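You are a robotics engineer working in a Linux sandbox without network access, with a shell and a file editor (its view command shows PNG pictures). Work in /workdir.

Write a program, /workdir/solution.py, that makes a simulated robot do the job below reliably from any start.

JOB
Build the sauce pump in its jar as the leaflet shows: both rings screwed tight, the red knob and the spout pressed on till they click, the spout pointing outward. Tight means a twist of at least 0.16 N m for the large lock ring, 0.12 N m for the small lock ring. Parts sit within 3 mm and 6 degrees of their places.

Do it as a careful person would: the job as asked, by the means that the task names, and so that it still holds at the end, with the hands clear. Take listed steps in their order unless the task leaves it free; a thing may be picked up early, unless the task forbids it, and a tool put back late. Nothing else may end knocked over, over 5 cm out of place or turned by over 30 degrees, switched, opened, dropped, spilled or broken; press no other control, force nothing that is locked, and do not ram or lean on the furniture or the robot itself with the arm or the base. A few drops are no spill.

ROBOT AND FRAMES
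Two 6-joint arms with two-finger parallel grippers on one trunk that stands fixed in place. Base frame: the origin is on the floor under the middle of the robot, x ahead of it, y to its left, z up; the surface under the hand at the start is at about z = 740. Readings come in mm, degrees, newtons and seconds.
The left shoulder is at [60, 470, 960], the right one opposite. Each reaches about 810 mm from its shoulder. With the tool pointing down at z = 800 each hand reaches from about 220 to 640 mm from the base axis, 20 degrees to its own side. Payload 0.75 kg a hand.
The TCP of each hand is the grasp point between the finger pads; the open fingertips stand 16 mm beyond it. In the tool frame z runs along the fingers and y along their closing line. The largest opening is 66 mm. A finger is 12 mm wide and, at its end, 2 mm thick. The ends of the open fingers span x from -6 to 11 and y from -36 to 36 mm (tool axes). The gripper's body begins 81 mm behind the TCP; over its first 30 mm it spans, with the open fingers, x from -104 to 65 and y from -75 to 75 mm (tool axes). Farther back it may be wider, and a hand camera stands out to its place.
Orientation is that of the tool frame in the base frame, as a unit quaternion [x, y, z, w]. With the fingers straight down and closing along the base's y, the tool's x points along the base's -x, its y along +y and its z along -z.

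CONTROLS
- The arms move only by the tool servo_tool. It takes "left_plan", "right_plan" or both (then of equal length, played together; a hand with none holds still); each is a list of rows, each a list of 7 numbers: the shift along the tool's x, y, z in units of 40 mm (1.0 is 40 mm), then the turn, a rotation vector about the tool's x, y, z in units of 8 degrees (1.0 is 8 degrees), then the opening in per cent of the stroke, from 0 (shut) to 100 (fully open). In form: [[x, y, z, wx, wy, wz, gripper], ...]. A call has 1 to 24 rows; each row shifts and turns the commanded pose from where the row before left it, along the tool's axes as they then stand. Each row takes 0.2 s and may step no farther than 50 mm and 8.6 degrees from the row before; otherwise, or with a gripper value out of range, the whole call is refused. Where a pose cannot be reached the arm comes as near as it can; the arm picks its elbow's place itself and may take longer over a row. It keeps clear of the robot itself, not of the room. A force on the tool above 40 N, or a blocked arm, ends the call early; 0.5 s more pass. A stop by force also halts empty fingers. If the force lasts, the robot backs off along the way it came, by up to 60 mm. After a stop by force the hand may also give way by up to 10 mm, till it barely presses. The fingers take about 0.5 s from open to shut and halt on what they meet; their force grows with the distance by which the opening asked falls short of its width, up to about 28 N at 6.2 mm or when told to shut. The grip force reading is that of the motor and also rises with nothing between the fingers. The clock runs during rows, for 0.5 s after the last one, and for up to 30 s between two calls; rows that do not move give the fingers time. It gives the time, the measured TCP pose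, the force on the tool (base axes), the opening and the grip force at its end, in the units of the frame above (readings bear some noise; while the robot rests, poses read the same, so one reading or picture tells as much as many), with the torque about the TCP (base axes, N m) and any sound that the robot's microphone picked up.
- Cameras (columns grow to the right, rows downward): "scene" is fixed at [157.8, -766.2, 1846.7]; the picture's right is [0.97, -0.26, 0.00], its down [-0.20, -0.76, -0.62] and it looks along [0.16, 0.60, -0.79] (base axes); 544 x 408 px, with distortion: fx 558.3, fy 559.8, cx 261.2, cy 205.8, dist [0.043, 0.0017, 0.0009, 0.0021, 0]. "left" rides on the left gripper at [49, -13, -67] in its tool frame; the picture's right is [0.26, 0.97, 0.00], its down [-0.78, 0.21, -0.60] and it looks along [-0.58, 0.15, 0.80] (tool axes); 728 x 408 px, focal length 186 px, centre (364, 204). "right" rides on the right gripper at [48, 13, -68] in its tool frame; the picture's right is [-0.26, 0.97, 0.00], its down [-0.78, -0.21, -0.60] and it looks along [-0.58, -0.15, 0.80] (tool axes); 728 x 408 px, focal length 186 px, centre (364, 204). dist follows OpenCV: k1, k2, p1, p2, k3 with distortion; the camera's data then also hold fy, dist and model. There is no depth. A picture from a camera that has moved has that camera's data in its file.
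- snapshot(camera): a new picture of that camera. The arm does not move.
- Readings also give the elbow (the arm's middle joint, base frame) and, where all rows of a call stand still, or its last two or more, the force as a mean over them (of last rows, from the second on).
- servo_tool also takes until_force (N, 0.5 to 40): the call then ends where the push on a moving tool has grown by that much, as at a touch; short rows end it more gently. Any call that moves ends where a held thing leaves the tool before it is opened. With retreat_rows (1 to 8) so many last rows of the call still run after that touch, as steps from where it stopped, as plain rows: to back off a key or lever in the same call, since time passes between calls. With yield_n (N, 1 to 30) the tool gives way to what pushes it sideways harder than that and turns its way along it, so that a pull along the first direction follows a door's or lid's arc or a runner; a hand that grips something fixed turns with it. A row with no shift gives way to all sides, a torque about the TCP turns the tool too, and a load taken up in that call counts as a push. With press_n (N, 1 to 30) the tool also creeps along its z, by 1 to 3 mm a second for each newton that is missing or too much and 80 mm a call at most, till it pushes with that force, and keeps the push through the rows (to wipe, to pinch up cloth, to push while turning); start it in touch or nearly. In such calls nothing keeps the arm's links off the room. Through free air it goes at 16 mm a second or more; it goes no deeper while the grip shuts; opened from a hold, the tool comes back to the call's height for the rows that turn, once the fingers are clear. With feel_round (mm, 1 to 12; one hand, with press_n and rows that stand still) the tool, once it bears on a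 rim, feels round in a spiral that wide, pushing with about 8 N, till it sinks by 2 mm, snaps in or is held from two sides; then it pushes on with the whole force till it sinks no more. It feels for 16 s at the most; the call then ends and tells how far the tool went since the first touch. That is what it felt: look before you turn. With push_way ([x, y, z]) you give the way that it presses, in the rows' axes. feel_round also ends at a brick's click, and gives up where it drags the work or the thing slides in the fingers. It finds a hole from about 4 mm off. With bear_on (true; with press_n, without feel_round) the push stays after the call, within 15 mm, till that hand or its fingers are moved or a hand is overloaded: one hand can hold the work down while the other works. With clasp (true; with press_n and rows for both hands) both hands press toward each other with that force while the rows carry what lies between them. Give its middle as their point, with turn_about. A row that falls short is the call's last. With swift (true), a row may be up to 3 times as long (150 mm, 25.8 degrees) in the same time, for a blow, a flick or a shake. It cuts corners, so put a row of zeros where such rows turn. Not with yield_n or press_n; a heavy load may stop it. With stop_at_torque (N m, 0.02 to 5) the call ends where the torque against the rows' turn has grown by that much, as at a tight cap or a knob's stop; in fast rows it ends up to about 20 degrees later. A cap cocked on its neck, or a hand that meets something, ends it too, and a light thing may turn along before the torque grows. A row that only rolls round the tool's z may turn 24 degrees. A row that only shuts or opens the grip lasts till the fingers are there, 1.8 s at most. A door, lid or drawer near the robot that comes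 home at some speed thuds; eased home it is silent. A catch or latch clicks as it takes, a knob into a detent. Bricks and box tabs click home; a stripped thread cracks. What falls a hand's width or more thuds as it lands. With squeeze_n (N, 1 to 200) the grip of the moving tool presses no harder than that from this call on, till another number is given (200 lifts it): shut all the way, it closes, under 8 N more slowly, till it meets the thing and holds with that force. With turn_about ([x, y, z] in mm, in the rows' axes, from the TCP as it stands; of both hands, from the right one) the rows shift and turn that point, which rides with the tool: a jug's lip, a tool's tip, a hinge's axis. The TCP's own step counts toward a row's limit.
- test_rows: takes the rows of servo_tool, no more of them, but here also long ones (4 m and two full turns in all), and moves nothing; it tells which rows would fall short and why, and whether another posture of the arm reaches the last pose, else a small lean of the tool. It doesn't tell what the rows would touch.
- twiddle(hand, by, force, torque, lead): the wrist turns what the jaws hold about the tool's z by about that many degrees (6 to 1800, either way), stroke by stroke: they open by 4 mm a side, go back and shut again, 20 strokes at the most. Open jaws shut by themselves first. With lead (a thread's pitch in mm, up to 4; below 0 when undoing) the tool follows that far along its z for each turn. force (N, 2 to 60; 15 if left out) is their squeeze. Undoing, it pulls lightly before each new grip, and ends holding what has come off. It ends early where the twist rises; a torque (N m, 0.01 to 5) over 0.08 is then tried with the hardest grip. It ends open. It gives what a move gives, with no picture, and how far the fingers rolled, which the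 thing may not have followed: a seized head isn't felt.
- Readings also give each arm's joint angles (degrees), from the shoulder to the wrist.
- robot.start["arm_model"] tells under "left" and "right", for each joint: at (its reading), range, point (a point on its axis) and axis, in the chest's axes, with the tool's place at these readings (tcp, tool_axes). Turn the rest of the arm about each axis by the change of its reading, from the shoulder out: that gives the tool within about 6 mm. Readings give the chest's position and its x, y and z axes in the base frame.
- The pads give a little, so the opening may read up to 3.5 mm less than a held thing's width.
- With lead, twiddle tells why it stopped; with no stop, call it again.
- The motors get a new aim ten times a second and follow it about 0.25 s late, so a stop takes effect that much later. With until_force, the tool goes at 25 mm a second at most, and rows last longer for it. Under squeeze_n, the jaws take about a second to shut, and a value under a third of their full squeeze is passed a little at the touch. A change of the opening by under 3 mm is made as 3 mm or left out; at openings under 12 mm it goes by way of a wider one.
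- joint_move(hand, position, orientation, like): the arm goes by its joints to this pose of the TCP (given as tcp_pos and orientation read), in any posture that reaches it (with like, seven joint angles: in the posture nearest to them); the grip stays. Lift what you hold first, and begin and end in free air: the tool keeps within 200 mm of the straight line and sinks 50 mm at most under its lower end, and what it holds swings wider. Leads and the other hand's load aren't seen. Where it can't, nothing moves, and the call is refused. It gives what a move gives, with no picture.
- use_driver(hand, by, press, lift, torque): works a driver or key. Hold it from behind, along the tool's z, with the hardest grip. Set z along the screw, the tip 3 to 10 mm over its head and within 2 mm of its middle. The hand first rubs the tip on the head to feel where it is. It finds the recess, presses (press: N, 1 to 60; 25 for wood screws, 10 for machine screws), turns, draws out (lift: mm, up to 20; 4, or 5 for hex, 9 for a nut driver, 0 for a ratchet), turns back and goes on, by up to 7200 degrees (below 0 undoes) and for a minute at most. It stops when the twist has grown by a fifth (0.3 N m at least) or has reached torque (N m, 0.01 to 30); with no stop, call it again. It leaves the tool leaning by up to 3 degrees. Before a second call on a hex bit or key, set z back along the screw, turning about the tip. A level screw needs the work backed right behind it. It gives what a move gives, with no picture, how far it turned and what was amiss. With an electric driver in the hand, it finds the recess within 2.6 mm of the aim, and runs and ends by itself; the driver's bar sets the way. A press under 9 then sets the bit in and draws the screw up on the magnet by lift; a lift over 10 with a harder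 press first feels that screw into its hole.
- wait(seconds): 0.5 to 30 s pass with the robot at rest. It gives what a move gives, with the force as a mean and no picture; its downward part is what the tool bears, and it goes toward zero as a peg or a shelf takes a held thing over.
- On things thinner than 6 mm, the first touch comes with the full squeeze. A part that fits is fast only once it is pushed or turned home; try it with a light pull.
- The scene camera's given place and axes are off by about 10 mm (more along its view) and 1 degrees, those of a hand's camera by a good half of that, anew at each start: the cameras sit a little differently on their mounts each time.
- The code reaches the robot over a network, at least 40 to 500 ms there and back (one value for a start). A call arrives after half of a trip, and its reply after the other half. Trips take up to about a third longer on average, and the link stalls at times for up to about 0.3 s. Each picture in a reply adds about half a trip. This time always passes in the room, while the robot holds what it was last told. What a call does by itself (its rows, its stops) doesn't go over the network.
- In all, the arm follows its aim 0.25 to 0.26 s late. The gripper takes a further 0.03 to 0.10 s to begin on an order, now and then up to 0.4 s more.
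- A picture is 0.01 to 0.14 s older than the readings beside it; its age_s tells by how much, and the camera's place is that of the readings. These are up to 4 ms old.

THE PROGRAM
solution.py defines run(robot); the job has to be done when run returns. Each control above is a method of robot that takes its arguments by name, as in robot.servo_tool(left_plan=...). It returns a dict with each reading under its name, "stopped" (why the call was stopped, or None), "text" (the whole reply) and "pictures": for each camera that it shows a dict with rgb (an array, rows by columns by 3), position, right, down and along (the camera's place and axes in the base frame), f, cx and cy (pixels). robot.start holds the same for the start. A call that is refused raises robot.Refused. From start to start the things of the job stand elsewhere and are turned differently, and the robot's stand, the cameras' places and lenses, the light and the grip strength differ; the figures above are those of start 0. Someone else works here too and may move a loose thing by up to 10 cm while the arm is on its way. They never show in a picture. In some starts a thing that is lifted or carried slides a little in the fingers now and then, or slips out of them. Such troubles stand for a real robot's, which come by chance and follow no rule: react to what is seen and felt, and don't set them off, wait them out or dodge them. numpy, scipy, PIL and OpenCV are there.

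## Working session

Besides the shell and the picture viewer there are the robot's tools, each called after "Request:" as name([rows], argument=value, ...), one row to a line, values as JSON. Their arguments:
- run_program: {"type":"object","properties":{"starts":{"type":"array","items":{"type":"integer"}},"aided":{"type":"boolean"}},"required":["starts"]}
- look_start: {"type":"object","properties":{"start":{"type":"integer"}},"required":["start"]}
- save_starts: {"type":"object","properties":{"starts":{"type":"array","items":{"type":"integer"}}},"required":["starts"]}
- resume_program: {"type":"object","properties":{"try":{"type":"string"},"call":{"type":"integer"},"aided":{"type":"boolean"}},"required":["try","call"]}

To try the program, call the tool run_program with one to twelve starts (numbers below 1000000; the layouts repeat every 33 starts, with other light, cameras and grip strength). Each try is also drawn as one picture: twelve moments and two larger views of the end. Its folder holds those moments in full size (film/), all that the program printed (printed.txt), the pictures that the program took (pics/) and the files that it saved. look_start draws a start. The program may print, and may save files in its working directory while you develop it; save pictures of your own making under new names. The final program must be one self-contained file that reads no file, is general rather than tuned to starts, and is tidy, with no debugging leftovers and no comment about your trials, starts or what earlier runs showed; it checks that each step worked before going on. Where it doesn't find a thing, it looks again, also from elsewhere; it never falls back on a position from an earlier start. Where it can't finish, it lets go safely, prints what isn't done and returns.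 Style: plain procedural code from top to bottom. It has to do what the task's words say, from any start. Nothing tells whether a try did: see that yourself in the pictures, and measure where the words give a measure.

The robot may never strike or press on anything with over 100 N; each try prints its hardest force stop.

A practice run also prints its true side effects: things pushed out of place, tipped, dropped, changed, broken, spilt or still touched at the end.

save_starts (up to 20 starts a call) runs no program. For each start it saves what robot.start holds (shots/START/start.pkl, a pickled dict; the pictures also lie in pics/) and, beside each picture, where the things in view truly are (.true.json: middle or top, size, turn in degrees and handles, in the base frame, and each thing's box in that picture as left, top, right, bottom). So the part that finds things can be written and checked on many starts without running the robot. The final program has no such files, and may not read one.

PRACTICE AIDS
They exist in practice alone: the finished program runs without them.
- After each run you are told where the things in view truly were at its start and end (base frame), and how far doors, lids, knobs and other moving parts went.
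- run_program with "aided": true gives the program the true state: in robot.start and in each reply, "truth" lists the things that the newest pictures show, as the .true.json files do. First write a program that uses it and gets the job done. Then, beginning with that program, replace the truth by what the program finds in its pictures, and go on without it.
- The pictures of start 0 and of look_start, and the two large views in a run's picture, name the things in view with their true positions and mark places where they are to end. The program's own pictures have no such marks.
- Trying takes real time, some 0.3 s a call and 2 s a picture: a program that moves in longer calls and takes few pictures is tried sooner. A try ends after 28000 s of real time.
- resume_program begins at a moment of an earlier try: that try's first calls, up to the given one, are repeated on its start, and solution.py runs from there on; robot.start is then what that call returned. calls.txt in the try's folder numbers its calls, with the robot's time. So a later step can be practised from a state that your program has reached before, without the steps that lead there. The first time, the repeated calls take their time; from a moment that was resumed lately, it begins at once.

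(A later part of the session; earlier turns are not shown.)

View /workdir/tmp/o.png

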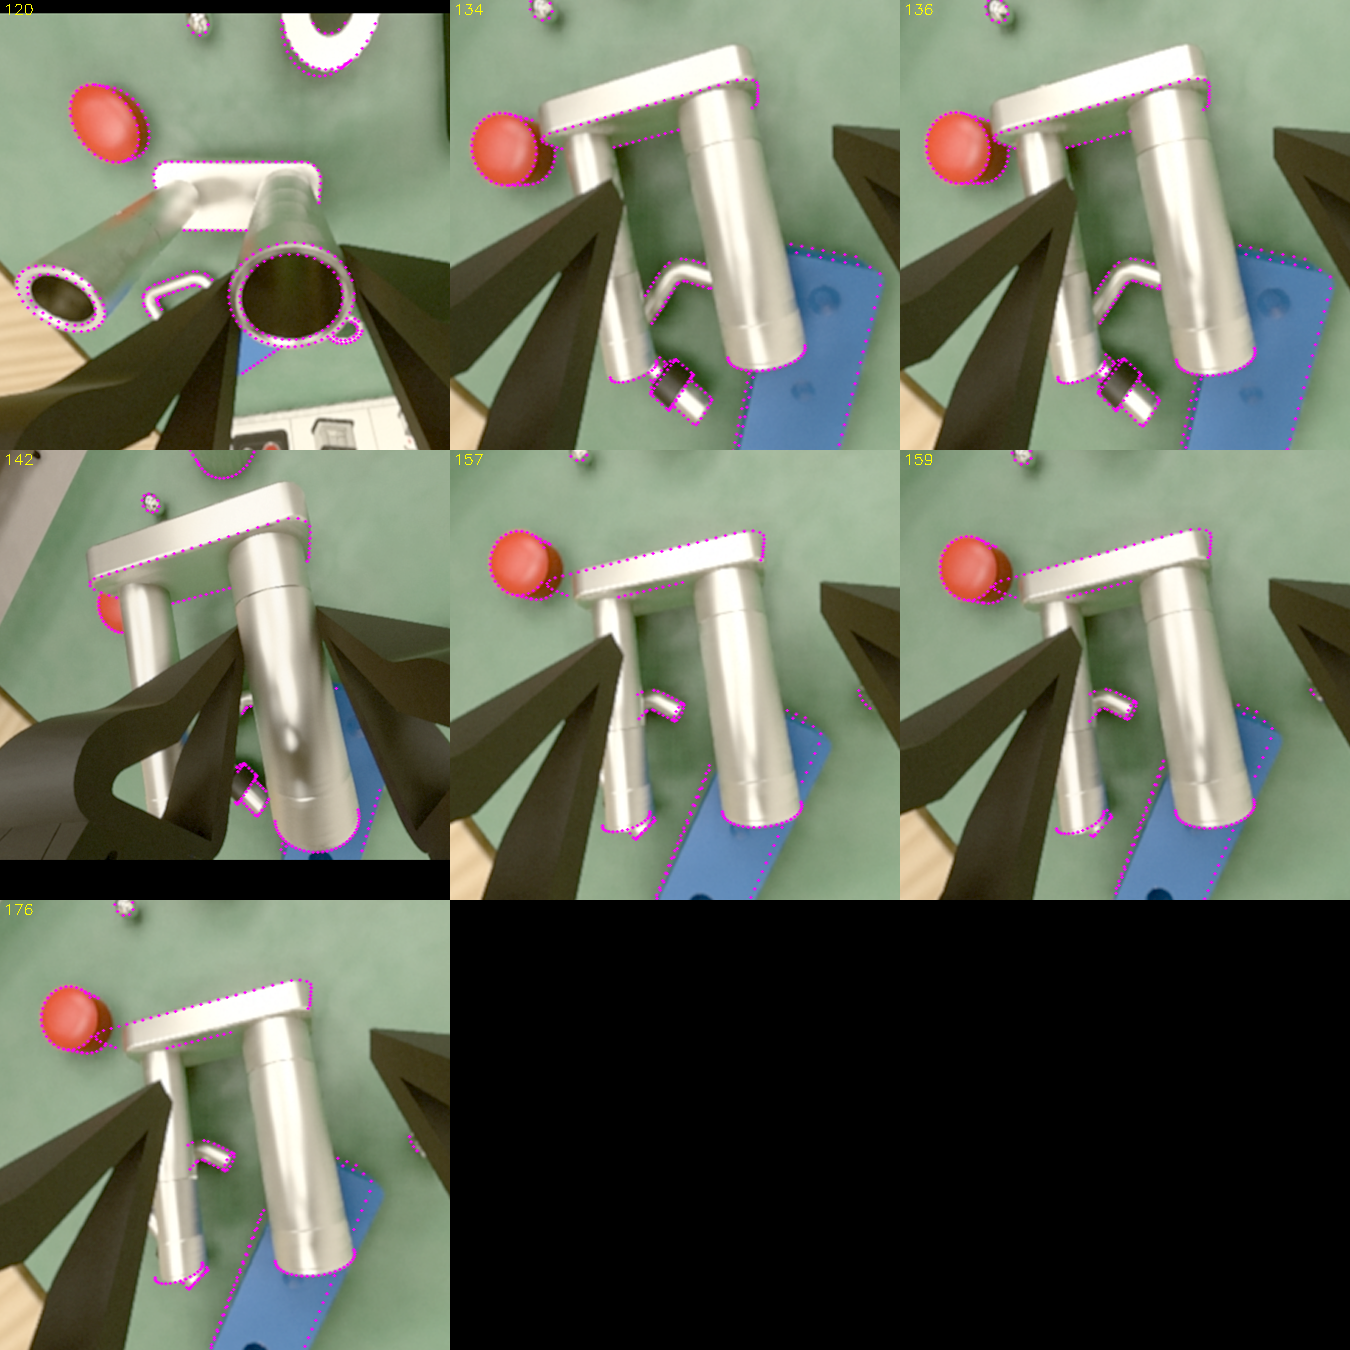

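```bash
cd /workdir; cat src/a_shapes.py src/e_plan.py
```

```text
# ---------------------------------------------------------------- shapes

def outline(half_x, half_y, corner, z, x=0.0):
    """A closed rectangle with round corners, lying level."""
    angles = (np.arange(33) + 0.5) * np.pi / 16
    way = np.column_stack([np.cos(angles), np.sin(angles)])
    flat = np.sign(way) * [half_x - corner, half_y - corner] + corner * 1.003 * way + [x, 0]
    return np.column_stack([flat, np.full(33, float(z))])


def circle(radius, z, x=0.0):
    return outline(radius, radius, radius, z, x)


def solid(low, high):
    """The convex body between two rings of corners, with its planes: the sides first, then both ends."""
    if np.allclose(low[0], low[-1]):
        low, high = low[:-1], high[:-1]
    normals = np.cross(np.roll(low, -1, 0) - low + np.roll(high, -1, 0) - high, high - low)
    ends = [np.cross(ring[len(ring) // 4] - ring[0], ring[len(ring) // 2] - ring[0]) for ring in (low, high)]
    normals, through = unit(np.vstack([normals, *ends])), np.vstack([low, low[0], high[0]])
    normals *= np.sign(((through - (low + high).mean(0) / 2) * normals).sum(1))[:, None]
    return {"rings": (low, high), "planes": np.column_stack([normals, -(normals * through).sum(1)])}


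def slab(half_x, half_y, corner, low, high, x=0.0):
    return solid(outline(half_x, half_y, corner, low, x), outline(half_x, half_y, corner, high, x))


def post(radius, low, high, x=0.0):
    return slab(radius, radius, radius, low, high, x)


def pipe(radius, start, end):
    axes = Rotation.align_vectors(np.subtract(end, start), UP)[0].as_matrix()
    return solid(*(circle(radius, 0) @ axes.T + point for point in (start, end)))


def block(x, y, z):
    return solid(*(np.array([[x[i], y[j], height] for i, j in ((0, 0), (1, 0), (1, 1), (0, 1))], float) for height in z))


def rims(*solids):
    return [np.vstack([ring, ring[:1]]) for piece in solids for ring in piece["rings"]]


def make_shape(solids, lines=(), sides=None, clear=(), **more):
    """solids hide what is behind them, clear ones only stand in the way; lines and sides show as edges."""
    bulk = [*solids, *clear]
    corners = np.vstack([ring for piece in bulk for ring in piece["rings"]])
    return {"solids": solids, "lines": list(lines), "sides": solids if sides is None else sides, "bulk": bulk,
            "corners": corners, "middle": (corners.min(0) + corners.max(0)) / 2, "channels": np.float32([1, 1, 0.6]), **more}


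def turned_shape(steps, hole=None, **more):
    """A round part from its steps, each (radius, low, high), and the hole in its top."""
    solids = [post(*step) for step in steps]
    return make_shape(solids, rims(*solids) + ([circle(hole, steps[-1][2])] if hole else []), **more)


def ball_shape(radius):
    return make_shape([post(0.85 * radius, 0, 2 * radius)], sides=[], mirror=radius, channels=np.float32([0, 2, 1]))


LARGE_TUBE, SMALL_TUBE, TUBE_TOP = -30.0, 36.3, 132.0
SPOUT_BEND = [(0, 0, 32), (0, 0, 46.4), (1.6, 0, 52.2), (5.8, 0, 56.4), (11.6, 0, 58), (50.4, 0, 58), (57, 0, 56), (60, 0, 51),
              (65.7, 0, 36)]
SPOUT_PIPES = [pipe(6, *ends) for ends in zip(SPOUT_BEND, SPOUT_BEND[1:])]

SHAPES = {
    "jar": make_shape([slab(80, 55, 19, 0, 10.2)], rims(slab(80, 55, 19, 0, 10.2)) + [outline(69.4, 44.4, 12, 112)],
                      clear=[slab(70, 45, 12, 0, 112)]),
    "body": make_shape([slab(52, 21, 11, 0, 14), post(18, 14, TUBE_TOP, LARGE_TUBE), post(11.5, 14, TUBE_TOP, SMALL_TUBE)],
                       [outline(52, 21, 11, 14), circle(18, TUBE_TOP, LARGE_TUBE), circle(14.8, TUBE_TOP, LARGE_TUBE),
                        circle(11.5, TUBE_TOP, SMALL_TUBE), circle(8.9, TUBE_TOP, SMALL_TUBE)], []),
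    "large ball": ball_shape(9.5),
    "small ball": ball_shape(7),
    "spring": turned_shape([(13.7, 0, 45)]),
    "rod": make_shape([post(14.7, 0, 10), post(5, 10, 113.5)], rims(post(14.7, 0, 10)) + [circle(3.7, 115)]),
    "lid": make_shape([slab(72, 47, 13.5, 5, 9), slab(57, 25, 12, 9, 22, -1)],
                      rims(slab(72, 47, 13.5, 5, 9)) + [outline(57, 25, 12, 22, -1), circle(18.8, 22, LARGE_TUBE),
                                                        circle(12.2, 22, SMALL_TUBE)], [], clear=[slab(66, 41, 10, 0, 5)]),
    "bush": turned_shape([(14, 0, 7.3), (17.5, 7.3, 10.7), (8.6, 10.7, 22.7)], 5.5),
    "large ring": turned_shape([(23.5, 0, 28)], 10.1),
    "small ring": turned_shape([(16.7, 0, 15)], 12.2),
    "first collar": turned_shape([(12, 0, 10.3)], 5.3),
    "second collar": turned_shape([(12, 0, 10.3)], 5.3),
    "spout": make_shape([post(7.8, 0, 16), post(11, 16, 29), solid(circle(11, 29), circle(7.5, 31.8)), *SPOUT_PIPES],
                        rims(post(11, 16, 29)) + [circle(7.4, 0), circle(6, 31.8), rims(SPOUT_PIPES[-1])[1]]),
    "knob": make_shape([post(19.8, 0, 16.5), solid(circle(19.8, 16.5), circle(9, 21.5))], rims(post(19.8, 0, 16.5)),
                       [post(19.8, 0, 16.5)]),
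    "drying block": make_shape([slab(80, 25, 6, 0, 20)], rims(slab(80, 25, 6, 0, 20)), []),
}
ROUND = [name for name in SHAPES if name not in ("jar", "body", "lid", "spout", "drying block")]
ENCLOSED = ("large ball", "small ball", "spring")

# Sections of a finger from its tip back: z, then x from back to front, then y from the inner face out.
FINGER = [(15, -1.2, 8.1, 0, 1.5), (-25, -15.6, 16.4, 3.9, 19.3), (-42, -22, 21, 5.6, 29), (-60, -28, 21, 7.3, 29),
          (-81, -28, 20, 7.3, 29)]
FINGER_EDGES = [(-24.44, 6.37, -50), (-1.13, 0, 14.71), (8.05, 0.17, 15.13), (8.05, 1.38, 15.13), (16.26, 19.19, -25)]
PAD = np.array([2.0, 0, 11])
# The bulky parts of a hand: its camera, its body and its wrist.
PALM = [block((28, 66), (-34, 34), (-81, -56)), block((-104, 65), (-75, 75), (-150, -81)), block((-45, 45), (-45, 45), (-240, -150))]


# ---------------------------------------------------------------- keeping clear

@cache
def skin(name):
    """Points all over a part."""
    points = []
    for piece in SHAPES[name]["bulk"]:
        low, high = piece["rings"]
        rings = [low + share * (high - low) for share in np.linspace(0, 1, int(np.linalg.norm(high - low, axis=1).max() / 14) + 2)]
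        rings += [high.mean(0) + share * (high - high.mean(0)) for share in (0.25, 0.6)]
        points += [along(np.vstack([ring, ring[:1]]), 5)[:, :3] for ring in rings]
    return np.vstack(points)


def obstacles(*without):
    held = [arms[hand]["load"] for hand in HANDS]
    return np.vstack([state["clutter"], *(apply(pose, skin(name)) for name, pose in places.items()
                                          if name not in without and name not in held)])


def depth_in(points, solids):
    """About how deep each point lies in the convex solids; below 0 outside."""
    return np.max([-(points @ piece["planes"][:, :3].T + piece["planes"][:, 3]).max(-1) for piece in solids], 0)


def gap(points, solids):
    """About how far the nearest of the points is from the convex solids."""
    corners = np.vstack([ring for piece in solids for ring in piece["rings"]])
    points = points[((points > corners.min(0) - 40) & (points < corners.max(0) + 40)).all(1)]
    return -depth_in(points, solids).max(initial=-40)


def room(hand, pose, width, points):
    """The gap between the points and the hand at this pose; its bulky parts count as nearer than they are."""
    local = apply(inverse(pose), points[(abs(points - pose[:3, 3]) < 270).all(1)])
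    floor = apply(pose, np.vstack([piece["rings"][1] for piece in PALM]))[:, 2].min() - state["table"]
    wrist, elbow = pose[:3, 3] - HAND * pose[:3, 2], elbow_of(hand, joints_for(hand, pose))
    high = points[points[:, 2] > min(wrist[2], elbow[2]) - 90] - wrist
    share = np.clip(high @ (elbow - wrist) / FOREARM ** 2, 0, 1)
    forearm = np.linalg.norm(high - share[:, None] * (elbow - wrist), axis=1).min(initial=100) - 45
    return min(gap(local, finger_solids(round(width))), min(gap(local, PALM), floor + 4, forearm) - 7)


def pose_cost(hand, pose, rise, width, points):
    """How awkward it is to come down to this pose from above; endless where it cannot be done."""
    margin = min(reach_margin(hand, shifted(pose, height * UP)) for height in (0, rise))
    if margin < 1.5:
        return np.inf
    free = min(room(hand, shifted(pose, height * UP), width, points) for height in (0, 30)) + state["leeway"]
    bend, spin = np.degrees(readings_for(hand, pose)[4:])
    return np.inf if free < 1 or bend < 13 else 20 / (margin + 2) + 20 / (free + 1) + (spin / 143) ** 2 + (19 / bend) ** 4


def raised(hand, pose, height):
    """The pose lifted to the height, drawn in and straightened as far as the arm needs it."""
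    pose = shifted(pose, max(height - pose[2, 3], 0) * UP)
    inward = unit((arms[hand]["shoulder"] - pose[:3, 3]) * [1, 1, 0])
    lean = Rotation.align_vectors(-UP, pose[:3, 2])[0].as_rotvec()
    for pull in range(0, 300, 15):
        for share in (0, 0.35, 0.7, 1):
            trial = make_pose(pose[:3, 3] + pull * inward, Rotation.from_rotvec(share * lean).as_matrix() @ pose[:3, :3])
            if reach_margin(hand, trial) > 1.4:
                return trial
    return pose


def route_room(hand, poses, points):
    """The least gap of the hand and its load on the way through the poses; near both ends less will do."""
    arm = arms[hand]
    path = [true_pose(hand, joints) for start, goal in zip(poses, poses[1:]) for joints in joints_along(hand, start, goal, 25)]
    least = 40
    for pose in path:
        free = room(hand, pose, arm["width"], points)
        if arm["load"]:
            load, shape = pose @ arm["grip"], SHAPES[arm["load"]]
            free = min(free, gap(apply(inverse(load), points), shape["bulk"]), apply(load, shape["corners"])[:, 2].min() - state["table"])
        from_end = min(np.linalg.norm(pose[:3, 3] - end[:3, 3]) for end in (poses[0], poses[-1]))
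        least = min(least, free + max(0, 22 - from_end / 3), 40 if reach_margin(hand, pose) > -1 else -20)
    return least


def home_pose(hand):
    return make_pose([300, arms[hand]["shoulder"][1] * 0.85, state["table"] + 260], pointing(0))


def route(hand, goal):
    """The lowest way to the goal that passes well over everything."""
    start, points = true_pose(hand), obstacles()
    low = min(start[2, 3], goal[2, 3])
    ways = [[raised(hand, start, low + rise), raised(hand, goal, low + rise)] for rise in (0, 40, 80, 130, 180, 240, 300)]
    ways = [[]] + ways + [[first, raised(hand, home_pose(hand), first[2, 3]), last] for first, last in ways]
    best = (-np.inf, [])
    for way in ways:
        best = max(best, (route_room(hand, [start, *way, goal], points), way), key=lambda found: found[0])
        if best[0] > 20:
            break
    if best[0] < 2:
        raise RuntimeError("no clear way for the %s hand" % hand)
    return [pose for pose in best[1] if min(abs(pose - end).max() for end in (start, goal)) > 0.01] + [goal]


def go(hand, goal):
    renew_command(hand)
    stopped = move(hand, *route(hand, goal), stride=25.0 if arms[hand]["load"] else 40.0)
    if stopped and stopped != "out of reach":
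        raise RuntimeError("the %s hand was stopped: %s" % (hand, stopped))


def make_way(hand):
    """Takes the other hand to its own side."""
    other = HANDS[hand == "left"]
    if abs(true_pose(other)[1, 3]) < 330:
        go(other, home_pose(other))


# ---------------------------------------------------------------- choosing grasps

# How each part is taken: at which points, its width there, the height of what lies under the fingertips,
# and the headings of the hand, all in the part's own frame.
ANY, LEANS = range(0, 360, 15), (0, 12, 24, 33, 41, 48, -15, -30, -42)
GRIPS = {
    "body": ([(LARGE_TUBE, 0, 118)], 36, 14, ANY),
    "large ball": ([(0, 0, 9)], 19, 0, ANY),
    "small ball": ([(0, 0, 7.5)], 14, 0, ANY),
    "spring": ([(0, 0, 34)], 27, 0, ANY),
    "rod": ([(0, 0, 88)], 10, 10, ANY),
    "lid": ([(x, 0, 17.5) for x in (0, -15, 15)], 50, 9, (0, 180)),
    "bush": ([(0, 0, 18.5)], 17, 10.7, ANY),
    "large ring": ([(0, 0, 15)], 47, 0, ANY),
    "small ring": ([(0, 0, 9)], 33, 0, ANY),
    "first collar": ([(0, 0, 7.5)], 24, 0, ANY),
    "second collar": ([(0, 0, 7.5)], 24, 0, ANY),
    "spout": ([(0, 0, 23)], 22, 0, ANY),
    "knob": ([(0, 0, 9.5)], 40, 0, ANY),
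}
HOVER = 22.0


def grasp_at(point, rotation):
    return make_pose(point - rotation @ PAD, rotation)


@cache
def grasps(name, level):
    """Poses of the hand in the part's frame, each with the part's width there, for a part whose pose has this third row."""
    points, width, floor, headings = GRIPS[name]
    up = np.array(level[:3])
    if name != "spout" and up[2] > 0.7:
        return [(grasp_at([x, y, max(z, floor + 6.5 + 0.07 * abs(lean))], pointing(heading, lean)), width)
                for x, y, z in points for heading in headings for lean in LEANS]
    frames, found = [(make_pose([LARGE_TUBE, 0, 50] if name == "body" else points[0]), width)], []
    if name == "spout":
        frames.append((make_pose([28, 0, 58], turn(1, np.pi / 2)), 12))
    for frame, across in frames:
        tips = np.vstack([piece["rings"][1] for piece in finger_solids(across + 12)])
        for grasp in [frame @ grasp_at(0 * UP, pointing(heading, lean)) for heading in headings for lean in range(-140, 141, 8)]:
            sunk = state["table"] + 0.5 - level[3] - (apply(grasp, tips) @ up).min()
            if sunk < 3.5 and abs(grasp[:3, 1] @ up) < 0.3:
                found.append((shifted(grasp, max(sunk, 0) * up), across))
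    return found


def turns_of(pose, angles=ANY):
    return [shifted(upright(0, 0, 0, angle) @ make_pose([0, 0, 0], pose[:3, :3]), pose[:3, 3]) for angle in np.radians(angles)]


def lean_of(tool):
    return 180 - tilt_of(tool)


def hover_rise(name, place, grasp):
    """How far over the grasp the fingertips are clear of the part."""
    return apply(place, SHAPES[name]["corners"])[:, 2].max() - apply(place @ grasp, PAD)[2] + HOVER + 6


def slant_cost(tool):
    return np.inf if abs(tool[2, 1]) > 0.3 else (lean_of(tool) / 32) ** 2 + 8 * abs(tool[2, 1])


def pull_for(hand, name, place, grasp, points):
    """Far out, a heavy part cannot be lifted: the shift along the bench that brings it near enough, or None."""
    length = (shoulder_load(hand, place @ grasp, name) - 1005) / 1.6
    if length < 0:
        return 0 * UP
    inward = unit((arms[hand]["shoulder"] - place[:3, 3]) * [1, 1, 0])
    for angle in np.radians([0, 25, -25, 45, -45]):
        shift = turn(2, angle) @ inward * (length + 15) / np.cos(angle)
        passed = [shifted(place, share * shift) for share in (0.5, 1.1)]
        if all(min(gap(apply(inverse(pose), points), SHAPES[name]["bulk"]), room(hand, pose @ grasp, 40, points)) > 4 for pose in passed):
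            return shift
    return None


def putting_cost(hand, name, tool, rise, width, points):
    cost = slant_cost(tool) + (shoulder_load(hand, tool, name) / 965) ** 40
    return cost + pose_cost(hand, tool, rise + HOVER, width + 9, points) if cost < 30 else np.inf


def task_for(name, goals, rise, hands=HANDS):
    """What is to be done with a part: to bring it down by the rise to one of the goals. The task keeps the costs found for it."""
    return {"name": name, "goals": goals, "rise": rise, "hands": hands, "around": obstacles(name), "known": {}}


def goal_costs(task, hand, grasp, width):
    costs = []
    for goal in task["goals"]:
        key = hand, ((goal @ grasp).round(1) + 0.0).tobytes()
        if key not in task["known"]:
            task["known"][key] = putting_cost(hand, task["name"], goal @ grasp, task["rise"], width, task["around"])
        costs.append(task["known"][key])
    return np.array(costs)


def plan(task, place, tolls=0):
    """The least awkward way to take the part from a place and do the task; its cost is endless where there is none.

    Each goal may have a toll for what follows from there.
    """
    name, best = task["name"], {"cost": np.inf}
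    scene = np.vstack([task["around"], apply(place, skin(name))])
    options = [(slant_cost(place @ grasp), grasp, width) for grasp, width in grasps(name, tuple(place[2].round(3)))]
    for slant, grasp, width in sorted(options, key=lambda option: option[0]):
        for hand in task["hands"] if slant < best["cost"] and lean_of(place @ grasp) < 55 else []:
            if reach_margin(hand, place @ grasp) < 1.5:
                continue
            putting = goal_costs(task, hand, grasp, width) + tolls
            cost = slant + putting.min() + min(shoulder_load(hand, place @ grasp, name) / 965, 1.04) ** 40
            if cost < best["cost"]:
                cost += pose_cost(hand, place @ grasp, hover_rise(name, place, grasp), width + 12, scene)
            pull = pull_for(hand, name, place, grasp, task["around"]) if cost < best["cost"] else None
            if pull is not None and cost + np.linalg.norm(pull) / 8 < best["cost"]:
                best = {"cost": cost + np.linalg.norm(pull) / 8, "hand": hand, "grasp": grasp, "width": width, "pull": pull,
                        "goal": task["goals"][putting.argmin()]}
    return best
```

```bash
cd /workdir; cat src/g_hand.py
```

```text
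# ---------------------------------------------------------------- checking by sight

def refit(name, views, spread, search=14):
    """Corrects the place of a part from pictures; returns the share of its edges that were found."""
    correction, share, count = fit_edges(SHAPES[name], [places[name]] * len(views), views, spread, [name], search)
    places[name] = places[name] @ correction
    log('   refit', name, ps(places[name]), 'moved', correction[:3, 3], 'share %.2f n %d' % (share, count))  #dev
    return share


def refit_load(hand, view, first=False):
    """Corrects how the load sits between the fingers: they may shift it as they shut, and it may sink or swing in them."""
    arm, name = arms[hand], arms[hand]["load"]
    across, pose = view["tool"][:3, 1], view["tool"] @ arm["grip"]
    ahead = unit(np.cross(across, UP))
    frame = inverse(pose) @ make_pose(apply(view["tool"], PAD), np.column_stack([ahead, across, np.cross(ahead, across)]))
    spread = [1.5, 0.7, 0.4, 0.015, 0.04, 0.02] if first else [0.3, 0.3, 1.5, 0.01, 0.03, 0.01]
    correction, share, count = fit_edges(SHAPES[name], [pose], [view], spread, [name], 14, frame)
    best = 1.25 * share + 0.04
    hold = apply(pose, SHAPES[name]["corners"])[:, 2].max() - apply(view["tool"], PAD)[2]
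    slips = [(sunk, 0) for sunk in np.arange(4, min(hold + 6, 27), 3.5)]
    slips += [(sunk, swing) for sunk in (0, 7) for swing in (-0.3, -0.15, 0.15, 0.3)]
    for sunk, swing in slips if name not in ENCLOSED else []:
        slip = nudge(frame, [0, 0, -sunk, 0, swing, 0])
        spread = [0.3, 0.3, 1.5, 0.01, 0.05 if swing else 0.012, 0.01]
        found, score, _ = fit_edges(SHAPES[name], [pose @ slip], [view], spread, [name], 10, frame)
        if score * (0.92 if swing else 1) > best:
            correction, best = slip @ found, score * (0.92 if swing else 1)
            share = -score  #dev
    c = inverse(frame) @ correction @ frame  #dev
    log('   in hand', name, c[:3, 3], np.degrees(Rotation.from_matrix(c[:3, :3]).as_rotvec()), 'share %.2f n %d' % (share, count))  #dev
    arm["grip"] = arm["grip"] @ correction
    places[name] = true_pose(hand) @ arm["grip"]
    view["things"][name] = places[name], SHAPES[name]["solids"]


def distance_from(name, pose):
    corners = SHAPES[name]["corners"]
    return np.linalg.norm(apply(places[name], corners) - apply(pose, corners), axis=1).max()


def sighted(hand, name):
    """Looks at a part; returns how far it was from its known place, endless if it is not seen near there."""
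    before, views = places[name], [look(hand)]
    share, colour = refit(name, views, resting_spread(name, 4, 0.7)), match(name, places[name], views)
    log('   sighted', name, 'share %.2f colour %.2f' % (share, colour)); say_truth(name)  #dev
    if share < (0.2 if colour > 0.55 else 0.38):
        places[name] = before
        return np.inf
    return distance_from(name, before)


def nearest_hand(point):
    return min(HANDS, key=lambda hand: np.linalg.norm(point - arms[hand]["shoulder"]))


def view_from(hand, point, height, heading, lean):
    """Takes a picture from over the point, or from as near to that as there is room."""
    points = obstacles()
    for more in range(0, 130, 20):
        pose = raised(hand, make_pose([*point[:2], state["table"]], pointing(heading, lean)), state["table"] + height + more)
        if room(hand, pose, STROKE, points) > 25:
            break
    arms[hand]["opening"] = STROKE
    go(hand, pose)
    return look(hand)


def views_round(point, height):
    """Pictures of a point from several sides."""
    hand = nearest_hand(point)
    outward = unit((point - arms[hand]["shoulder"]) * [1, 1, 0])
    heading = np.degrees(np.arctan2(outward[1], outward[0]))
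    make_way(hand)
    return [view_from(hand, point - back * outward + aside * np.cross(UP, outward), height, heading + swing, 15)
            for back, aside, swing in ((110, 0, 0), (50, 70, -35), (50, -70, 35), (0, 0, 0))]


def search(name, last, height=165):
    """Finds a thing that is not where it was thought to be: close to that point at first, then all over the bench."""
    TAG[0] = 'search ' + name; log('SEARCH', name, last)  #dev
    views = views_round(last, height)
    score, pose = locate(name, make_scan(views, last[0] + [-140, 140], last[1] + [-140, 140]))
    log('   found', score, ps(pose)); say_truth(name)  #dev
    if score < 0.17:
        for hand, side in zip(HANDS, (1, -1)):
            make_way(hand)
            views += [view_from(hand, [x, side * y], max(z, height), -side * heading, lean) for x, y, z, heading, lean, _ in FIRST_SURVEY]
        score, pose = locate(name, make_scan(views, *BENCH))
        log('   found', score, ps(pose)); say_truth(name)  #dev
    if score < 0.1:
        raise RuntimeError("the %s is not to be seen" % name)
    places[name] = pose
    bed_down(name)


# ---------------------------------------------------------------- taking and setting down

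def reach_for(hand, name, grasp, opening):
    """Brings the open fingers round a part; False if it has moved and the grasp has to be chosen anew."""
    rise, planned = hover_rise(name, places[name], grasp), places[name]
    make_way(hand)
    arms[hand]["opening"] = STROKE
    go(hand, shifted(planned @ grasp, rise * UP))
    for k in range(4):
        moved = sighted(hand, name)
        if moved == np.inf:
            search(name, middle_of(name))
        if distance_from(name, planned) > 14:
            return False
        if moved == np.inf:
            make_way(hand)
            go(hand, shifted(places[name] @ grasp, rise * UP))
        if moved == np.inf or k and moved < 2.5:
            arms[hand]["opening"] = min(opening, STROKE)
            settle(hand, places[name] @ grasp, within=1.2, heights=(rise - 18, 5))
            return True
        move(hand, shifted(places[name] @ grasp, (rise - 8) * UP), stride=12)
    return False


def back_off(hand, height):
    """Draws the open fingers back along themselves, then up."""
    pose = true_pose(hand) @ make_pose([0, 0, -min(height, 45 if lean_of(true_pose(hand)) > 45 else 0)])
    move(hand, pose, raised(hand, pose, true_pose(hand)[2, 3] + height), stride=15)
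    renew_command(hand)


def in_fingers(hand):
    return arms[hand]["load"] and -4.5 < arms[hand]["width"] - arms[hand]["span"] < 3


def holds(hand):
    if not in_fingers(hand):
        raise RuntimeError("the %s is not in the fingers" % arms[hand]["load"])


def grip(hand, name, grasp, width):
    set_opening(hand, 0, squeeze_n=200)
    held = inverse(true_pose(hand)) @ places[name]
    arms[hand].update(load=name, span=width, grip=shifted(held, [0, -apply(held @ grasp, PAD)[1], 0]))
    log('   width', arms[hand]["width"], state["reply"][hand + "_finger_force"])  #dev
    holds(hand)


def lift_clear(hand):
    """Lifts the load straight up, off whatever it stands in or on."""
    name = arms[hand]["load"]
    corners, points = apply(places[name], SHAPES[name]["corners"]), obstacles()
    below = cKDTree(apply(places[name], skin(name))[:, :2]).query(points[:, :2])[0] < 5
    rise = points[below, 2].max(initial=0) + 14 - corners[:, 2].min()
    move(hand, raised(hand, true_pose(hand), true_pose(hand)[2, 3] + max(rise, 26)), stride=12)


def pick(name, way):
    """Takes a part in the planned way; False if it has moved and the way has to be planned anew."""
    hand = way["hand"]
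    TAG[0] = 'pick ' + name; log('PICK', name, hand, 'cost %.1f' % way["cost"], ps(places[name] @ way["grasp"]), way["pull"])  #dev
    if not reach_for(hand, name, way["grasp"], way["width"] + 12):
        return False
    grip(hand, name, way["grasp"], way["width"])
    if way["pull"].any():
        move(hand, shifted(true_pose(hand), way["pull"]), stride=5, force=3 * UP)
        log('   pulled', ps(places[name]), arms[hand]["force"]); say_truth(name)  #dev
    lift_clear(hand)
    holds(hand)
    refit_load(hand, look(hand), True)
    return True


def tool_for(hand, pose):
    return pose @ inverse(arms[hand]["grip"])


def let_go(hand):
    set_opening(hand, arms[hand]["width"] + 11, rows=2)
    name, arms[hand]["load"] = arms[hand]["load"], None
    back_off(hand, max(apply(places[name], SHAPES[name]["corners"])[:, 2].max() - true_pose(hand)[2, 3], 0) + 40)


def lose(name):
    state["lost"][name] = places.pop(name)
    state["fallen"].add(name)


def set_down(hand, goal):
    name = arms[hand]["load"]
    TAG[0] = 'park ' + name; log('PARK', name, ps(goal))  #dev
    go(hand, tool_for(hand, shifted(goal, 24 * UP)))
    holds(hand)
    refit_load(hand, look(hand))
    for height in (13, 5):
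        move(hand, tool_for(hand, shifted(goal, height * UP)), stride=10)
    move(hand, tool_for(hand, shifted(goal, -UP)), stride=5, force=-UP)
    log('   set', ps(places[name]), arms[hand]["force"])  #dev
    let_go(hand)
    places[name] = make_pose([*places[name][:2, 3], goal[2, 3]], goal[:3, :3])
    bed_down(name)
    if sighted(hand, name) == np.inf:
        lose(name)
        raise RuntimeError("the %s is not where it was set down" % name)


def shoulder_distances(points):
    return np.array([np.linalg.norm((points - arms[hand]["shoulder"])[..., :2], axis=-1) for hand in HANDS])


def loose_neighbours(name, within):
    others = [other for other in GRIPS if other in places and other != name and other not in built]
    gaps = {other: gap(apply(inverse(places[name]), apply(places[other], skin(other))), SHAPES[name]["bulk"]) for other in others}
    return sorted((other for other in others if gaps[other] < within), key=gaps.get)


def uppermost(name):
    """The part itself or, if one lies on it, that one."""
    return next((other for other in loose_neighbours(name, 2) if other in ROUND and places[other][2, 3] > places[name][2, 3] + 5), name)


def free_spots(name, lying, keep_out=(), between=False):
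    """Lists of poses for the part, lying in one of these ways on the open mat, the best spot first; if asked, between both hands."""
    spots = make_scan([], (240, 620), (-480, 480), 15)["grid"].reshape(-1, 3)
    points = np.vstack([obstacles(name), *keep_out])
    tall = points[points[:, 2] > state["table"] + 70]
    free, roomy = (cKDTree(cloud[:, :2]).query(spots[:, :2])[0] for cloud in (points, tall))
    free -= np.ptp(apply(lying[0], SHAPES[name]["corners"])[:, :2], axis=0).min() / 2
    reach = shoulder_distances(spots).max(0) if between else shoulder_distances(spots).min(0)
    cost = 40 / free.clip(1, 60) + 250 / roomy.clip(1, 130) + (reach / 560) ** 8 + (260 / reach) ** 6
    cost += np.linalg.norm(spots - places[name][:3, 3], axis=1) / 250 + 12 / mat_margin(spots).clip(1, 60)
    cost[(free < 13) | (reach > 700) | (mat_margin(spots) < 15)] = np.inf
    flat = points[points[:, 2] < state["table"] + 140] * [1, 1, 0] + (state["table"] + 8) * UP
    while cost.min() < np.inf:
        spot = spots[cost.argmin()]
        poses = [shifted(pose, spot - middle_of(name, pose) * [1, 1, 0]) for rest in lying for pose in turns_of(rest)]
        poses = [pose for pose in poses if gap(apply(inverse(pose), flat), SHAPES[name]["bulk"]) > 12]
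        poses = [pose for pose in poses if mat_margin(apply(pose, SHAPES[name]["corners"])).min() > 4]
        cost[np.linalg.norm(spots - spot, axis=1) < (45 if poses else 20)] = np.inf
        if poses:
            yield poses


def parking_way(name, lying, keep_out, between, onward):
    """A way to a free spot from which the part can go on as the onward task asks or, with none, can be taken by each hand."""
    best = {"cost": np.inf}
    for count, poses in enumerate(islice(free_spots(name, lying, keep_out, between), 12)):
        if name == "spout" and abs(places[name][2, 1]) > 0.9:
            poses = [pose for pose in poses if pose[2, 1] * places[name][2, 1] > 0]
        task = task_for(name, poses, 4)
        way = plan(task, places[name]) if poses else best
        if way["cost"] < best["cost"] and (onward or between):
            tolls = [plan(onward, pose)["cost"] if onward else sum(plan(task_for(name, [pose], 4, [hand]), pose)["cost"] for hand in HANDS)
                     for pose in poses[:1 if name in ROUND else None]]
            way = plan(task, places[name], np.array(tolls))
        best = min(best, way, key=lambda found: found["cost"])
        if best["cost"] < (30 if onward or between else 18) + 4 * count:
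            break
    return best


def park(name, keep_out=(), between=False, onward=None):
    """Moves a part to a free spot, if asked between both hands; False if there is no way to."""
    for _ in range(4):
        way = parking_way(name, bench_rests(name), keep_out, between, onward)
        if way["cost"] == np.inf and name in state["fallen"] and not (between or onward):
            way = parking_way(name, [lowered(name, places[name][:3, :3])], keep_out, between, onward)
        if way["cost"] == np.inf:
            break
        if pick(name, way):
            set_down(way["hand"], way["goal"])
            return True
    return False
```

```bash
cd /workdir; cat src/f_find.py
```

```text
# ---------------------------------------------------------------- finding things

MAT, RED, YELLOW, BLUE, DARK, METAL = np.eye(6, dtype=np.float32)
BENCH = (200, 780), (-520, 620)
CELL = 2.0


def ramp(values, zero, one):
    return np.clip((values - zero) / (one - zero), 0, 1)


def colours(view):
    """For each pixel, how much it looks like mat, red, yellow, blue, black and bare metal."""
    if "colours" not in view:
        tone = tones(view)
        green = (tone[..., 1] > 0.06) & (tone[..., 2] > 0.06) & (finger_mask(view) > 0) & (tone[..., 0] > 4.2)
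        state["mat tone"] = np.median(tone[green], 0) if green.sum() > 2000 else state["mat tone"]
        bright, over_red, over_blue = (tone - state["mat tone"]).transpose(2, 0, 1)
        red = ramp(over_red, -0.5, -0.7) * ramp(over_blue + 0.5 * over_red, 0.05, -0.15)
        yellow = ramp(over_blue, 0.07, 0.24) * ramp(over_red, -0.1, -0.25) * (1 - red)
        blue = ramp(over_blue, -0.3, -0.45)
        plain = (1 - red) * (1 - yellow) * (1 - blue) * ramp(over_red, -0.5, -0.4)
        grey = np.maximum(ramp(over_red, -0.07, -0.16), ramp(bright, 0.25, 0.45))
        dark = plain * ramp(bright, -0.25, -0.5) * np.maximum(grey, ramp(bright, -0.6, -0.9))
        metal = plain * grey * ramp(bright, -0.25, 0)
        mat = plain * (1 - grey) * ramp(bright, -0.9, -0.6)
        view["colours"] = (255 * np.dstack([mat, red, yellow, blue, dark, metal])).astype(np.uint8)
    return view["colours"]


def colours_at(view, points):
    """What the view shows at a grid of points, and how much that counts."""
    pixels, rays = project(view, points), view["pose"][:3, 3] - points
    seen = cv2.remap(finger_mask(view), pixels.astype(np.float32), None, cv2.INTER_NEAREST)
    weight = seen * (300 * rays[..., 2].clip(0) / (rays ** 2).sum(-1)) ** 4
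    return sample(colours(view), pixels) / np.float32(255), weight.astype(np.float32).clip(0, 2)


def make_scan(views, xs, ys, cell=CELL):
    """A grid on the bench to search in; once the open mat is known, nothing else counts."""
    grid = np.dstack(np.meshgrid(np.arange(*xs, cell), np.arange(*ys, cell), [state["table"]], indexing="ij"))
    counts = state["open mat"].query(grid)[0][..., None] < 8 if "open mat" in state else True
    return {"views": views, "grid": grid, "counts": counts, "layers": {}}


def layer(scan, height):
    """The mean colours that the views show on a level plane; no colour where none sees it."""
    if height not in scan["layers"]:
        total, weights = 0, 1e-3
        for view in scan["views"]:
            found, weight = colours_at(view, scan["grid"] + height * UP)
            total, weights = total + found * weight[..., None], weights + weight
        scan["layers"][height] = scan["counts"] * total / weights[..., None]
    return scan["layers"][height]


def beside(line, distance):
    points = along(np.array(line, float), 5)
    return np.vstack([points[:, :3] + side * distance * np.cross(points[:, 3:], [0, 1, 0]) for side in (1, -1)])


# How each part looks: groups of points on and round it, each with the colours expected there.
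COLLAR_SIGNS = [(circle(9, 10), YELLOW), (circle(17, 8), 1 - YELLOW), (circle(2, 10), 1 - 0.6 * YELLOW)]
SIGNS = {
    "lid": [(outline(67, 42, 12, 9), DARK), (outline(77, 52, 16, 6), 1 - DARK), (outline(53, 21, 10, 22), DARK)],
    "jar": [(outline(76, 51, 17, 10), DARK), (outline(86, 61, 22, 3), 1 - DARK), (outline(55, 30, 25, 12), DARK + METAL)],
    "body": [(circle(16.4, TUBE_TOP, LARGE_TUBE), METAL), (circle(9, TUBE_TOP, LARGE_TUBE), DARK),
             (circle(10.2, TUBE_TOP, SMALL_TUBE), METAL), (circle(4, TUBE_TOP, SMALL_TUBE), DARK), (outline(48, 17, 11, 14), METAL)],
    "drying block": [(outline(75, 20, 3, 20), BLUE), (outline(88, 33, 8, 14), 1 - BLUE)],
    "knob": [(circle(17, 17), RED), (circle(6, 21), RED), (circle(26, 14), 1 - RED)],
    "rod": [(circle(11, 10), RED), (circle(19, 7), 1 - RED), (circle(1.5, 115), 0.3 + 0.7 * METAL)],
    "bush": [(circle(13, 10), BLUE), (circle(24, 8), 1 - BLUE)],
    "first collar": COLLAR_SIGNS,
    "second collar": COLLAR_SIGNS,
    "spout": [(beside(SPOUT_BEND[:5], 1), METAL), (beside(SPOUT_BEND[4:], 1), METAL), (beside(SPOUT_BEND, 13), 1 - METAL),
              (beside([(0, 0, 18), (0, 0, 28)], 5), 1 - MAT - 0.7 * METAL), (beside([(0, 0, 2), (0, 0, 12)], 2), METAL + 0.3 * MAT)],
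    "large ring": [(circle(14, 28), METAL), (circle(20, 28), METAL), (circle(4, 28), DARK + MAT), (circle(29, 28), 1 - METAL)],
    "small ring": [(circle(14.5, 15), METAL), (circle(7, 15), DARK + MAT), (circle(21, 15), 1 - METAL)],
    "spring": [(circle(12, 44), METAL), (circle(9, 30), METAL), (circle(9, 12), METAL), (circle(21, 44), 1 - METAL),
               (circle(24, 6), 1 - METAL)],
    "large ball": [(circle(2, 15), METAL), (circle(6, 14), METAL), (circle(14, 14), 1 - METAL)],
    "small ball": [(circle(2.5, 11), METAL), (circle(9.5, 11), 1 - METAL), (circle(14, 11), 1 - METAL)],
}


# A part that has fallen over lies at one of these tilts, and shows the colours of its pieces.
ON_SIDE = {
    "body": ((91, -91), [METAL] * 3),
    "spring": ((90,), [METAL]),
    "rod": ((95,), [RED, METAL]),
    "bush": ((124, 64), [BLUE] * 3),
    "large ring": ((90,), [METAL]),
    "small ring": ((90,), [METAL]),
    "first collar": ((90,), [YELLOW]),
    "second collar": ((90,), [YELLOW]),
}


def signs_of(name, pose):
    if name not in ON_SIDE or tilt_of(pose) < 45:
        return SIGNS[name]
    signs = []
    for piece, colour in zip(SHAPES[name]["solids"], ON_SIDE[name][1]):
        axis, radius = [ring.mean(0) for ring in piece["rings"]], np.ptp(piece["rings"][0][:, 0]) / 2
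        signs += [(beside(axis, radius / 4), colour), (beside(axis, radius + 8), 1 - colour)]
    return signs


def lowered(name, rotation):
    """The part turned so, with its lowest point at no height."""
    return make_pose(-(SHAPES[name]["corners"] @ rotation[2]).min() * UP, rotation)


def resting(name, tilt, pitch=0):
    return lowered(name, turn(0, np.radians(tilt)) @ turn(1, np.radians(pitch)))


def bench_rests(name):
    """The ways in which a part lies on the bare bench when it has not fallen over."""
    return [resting(name, tilt) for tilt in ((101, -101) if name == "spout" else (0,))]


def rests(name):
    """The ways in which a part may lie, in groups of like poses; after a fall it may lie on its side or on another thing."""
    fallen, on_lid = name in state["fallen"], (115, 128) if "lid" in built else ()
    if name == "spout":
        standing = [make_pose([0, 0, 6], turn(0, np.radians(tilt)) @ turn(1, 0.5)) for tilt in (25, 50, -25, -50)]
        groups = [[pose for rest in group for pose in turns_of(rest, range(0, 360, 6))] for group in (bench_rests(name), standing)]
    else:
        groups = [turns_of(np.eye(4), [0] if name in ROUND else range(0, 360 if name == "body" else 180, 4))]
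    if fallen and name in ON_SIDE:
        groups += [turns_of(resting(name, tilt), range(0, 360, 6)) for tilt in ON_SIDE[name][0]]
    levels = [(0, 9, 18), on_lid] if fallen else [(0, 9, 18) if "ball" in name else (0,)]
    groups = [[shifted(pose, height * UP) for height in heights for pose in group] for group in groups for heights in levels if heights]
    for tilt in range(-72, 73, 16) if fallen and name == "spout" else []:
        pitches = np.linspace(0, 360, round(20 * np.cos(np.radians(tilt))), endpoint=False)
        groups.append([pose for pitch in pitches for pose in turns_of(resting(name, tilt, pitch), range(0, 360, 10))])
    return groups


def likeness(scan, name, rest):
    """How well the part's signs match at each cell of the scan."""
    score, (rows, columns) = 1, scan["grid"].shape[:2]
    signs = signs_of(name, rest)
    for points, colour in signs:
        total, points = np.zeros((rows, columns), np.float32), points[:: 1 + len(points) // 24]
        for x, y, z in np.round(apply(rest, points) / [CELL, CELL, 3]).astype(int):
            key = max(z, 0), colour.tobytes()
            if key not in scan:
                found = layer(scan, 3 * key[0])
                scan[key] = np.pad(found @ colour + max(colour[0], 0.2) * (1 - found.sum(2)).clip(0), 70, "edge")
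            total += scan[key][70 + x:, 70 + y:][:rows, :columns]
        score = score * total / len(points)
    return score ** (2 / len(signs))


def candidates(scan, name, poses):
    """The best distinct places for a part in one of the poses by its colours, as (score, pose)."""
    best, which = 0, 0
    for k, rest in enumerate(poses):
        score = likeness(scan, name, rest)
        best, which = np.maximum(best, score), np.where(score > best, k, which)
    if name in GRIPS and name != "lid":
        best = best * ramp(ndimage.grey_closing(ndimage.uniform_filter(layer(scan, 3) @ MAT, 10), int(130 / CELL)), 0.3, 0.6)
    found, best = [], best / (1 + (scan["grid"][..., 1] / 620) ** 8)
    for _ in range(12):
        cell = np.unravel_index(best.argmax(), best.shape)
        found.append((best[cell], shifted(poses[which[cell]], scan["grid"][cell])))
        best = best * (np.linalg.norm(scan["grid"] - scan["grid"][cell], axis=2) > 20)
    return [(score, pose) for score, pose in found if not overlaps(name, pose)][:6]


def match(name, pose, views):
    """How well the views show the part's colours at this pose."""
    score, signs = 1, signs_of(name, pose)
    for points, colour in signs:
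        found = [colours_at(view, apply(pose, points)[None]) for view in views]
        score *= (sum((shown @ colour * weight).sum() for shown, weight in found) + 0.007) / (sum(f[1].sum() for f in found) + 0.01)
    return score ** (2 / len(signs))


def best_views(views, point, count):
    return sorted(views, key=lambda view: -colours_at(view, point[None, None])[1].item())[:count]


def middle_of(name, pose=None):
    return apply(places[name] if pose is None else pose, SHAPES[name]["middle"])


def resting_spread(name, shift, sink):
    """How far a thing that lies about may be from where it is thought to be."""
    if name == "spout" or name in state["fallen"] and "ball" not in name:
        return [shift, shift, sink, sink / 40, sink / 40, shift / 60]
    return [shift, shift, 2.0 if "ball" in name else 1.0, 0, 0, 0 if name in ROUND else shift / 100]


def bed_down(name):
    """Takes a thing that lies about as it would on the bare bench to lie exactly so."""
    for rest in bench_rests(name):
        rest = upright(0, 0, state["table"], yaw_of(places[name])) @ rest
        shift = middle_of(name) - middle_of(name, rest)
        if rest[2, :3] @ places[name][2, :3] > 0.99 and abs(shift[2]) < 3:
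            places[name] = shifted(rest, shift * [1, 1, 0])
            state["fallen"].discard(name)


def overlaps(name, pose):
    """Whether the part would lie inside one that is known."""
    centres = np.array([np.mean(piece["rings"], (0, 1)) for piece in SHAPES[name]["bulk"]])
    core = apply(pose, (skin(name) + centres[cKDTree(centres).query(skin(name))[1]]) / 2)
    others = [other for other in places if other != name and not (name == "jar" and other in built)]
    return any(np.mean(depth_in(apply(inverse(places[other]), core), SHAPES[other]["bulk"]) > 0) > 0.2 * (name == "spout") for other in others)


def locate(name, scan):
    """The likeliest place of a part by its colours and its edges, as (score, pose)."""
    found = [candidate for poses in rests(name) for candidate in candidates(scan, name, poses)]
    if name == "lid":
        found += [(score, pose @ upright(0, 0, 0, np.pi)) for score, pose in found]
    best = (0.0, np.eye(4))
    for score, pose in found:
        if score > 0.55 * max(other for other, _ in found):
            views = best_views(scan["views"], middle_of(name, pose), 7)
            for _ in range(1 + (name in state["fallen"])):
                correction, share, _ = fit_edges(SHAPES[name], [pose] * len(views), views, resting_spread(name, 3, 3), [name], 8)
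                pose = pose @ correction
            DBG.append((name, score, share, pose))  #dev
            best = max(best, (score * share, pose), key=lambda item: item[0])
    return best


def find_parts(views):
    """Notes the places of the things that show clearly; returns guesses for the others."""
    scan, guesses = make_scan(views, *BENCH), {}
    for name in SIGNS:
        score, pose = locate(name, scan)
        if score < 0.16:
            guesses[name] = pose
            continue
        places[name] = pose
        for view in views:
            view["things"][name] = pose, SHAPES[name]["solids"]
    return guesses


def find_clutter(views):
    """Maps the mat and, as points, the other things on it: space is free where pictures show mat through it."""
    known = [(pose, SHAPES[name]["bulk"]) for name, pose in places.items()]
    views = [{**view, "clear": finger_mask(view) * mask_of(view, known)} for view in views]
    scan = make_scan(views, (140, 900), (-640, 720), 4)
    grid = scan["grid"]
    labels, _ = ndimage.label(ndimage.binary_opening(layer(scan, 2) @ MAT > 0.6, iterations=2))
    state["mat"] = ConvexHull(grid[labels == np.bincount(labels[labels > 0]).argmax()][:, :2]).equations
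    standing, points = mat_margin(grid) > 8, []
    for height in range(3, 270, 12):
        found = [colours_at(view, grid + height * UP) for view in views]
        free = sum(((colour @ MAT > 0.7) - 0.2) * (weight > 0.002) for colour, weight in found)
        if height == 3:
            standing = ndimage.binary_opening(standing & (free < -0.5))
            state["free cells"] = grid[(mat_margin(grid) > 0) & ~ndimage.binary_dilation(standing, iterations=2)]
            labels, count = ndimage.label(standing)
            # Thin uprights escape the carving, so each large foot counts as bearing a post.
            feet = [grid[labels == k + 1] for k in range(count)]
            points += [foot.mean(0) + circle(6, z)[::4] for foot in feet if len(foot) > 70 for z in range(0, 160, 10)]
        # Of a tall thing only the foot is sure to be as near as it looks.
        standing &= (free <= 0) & (np.roll(standing, 1, 0) | (height < 90))
        points.append(grid[standing & ~ndimage.binary_erosion(standing)] + height * UP)
    state["clutter"] = np.vstack(points)


def mat_margin(points):
    """How far inside the mat's edge the points are."""
    return -(points[..., :2] @ state["mat"][:, :2].T + state["mat"][:, 2]).max(-1)
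DBG = []  #dev
```

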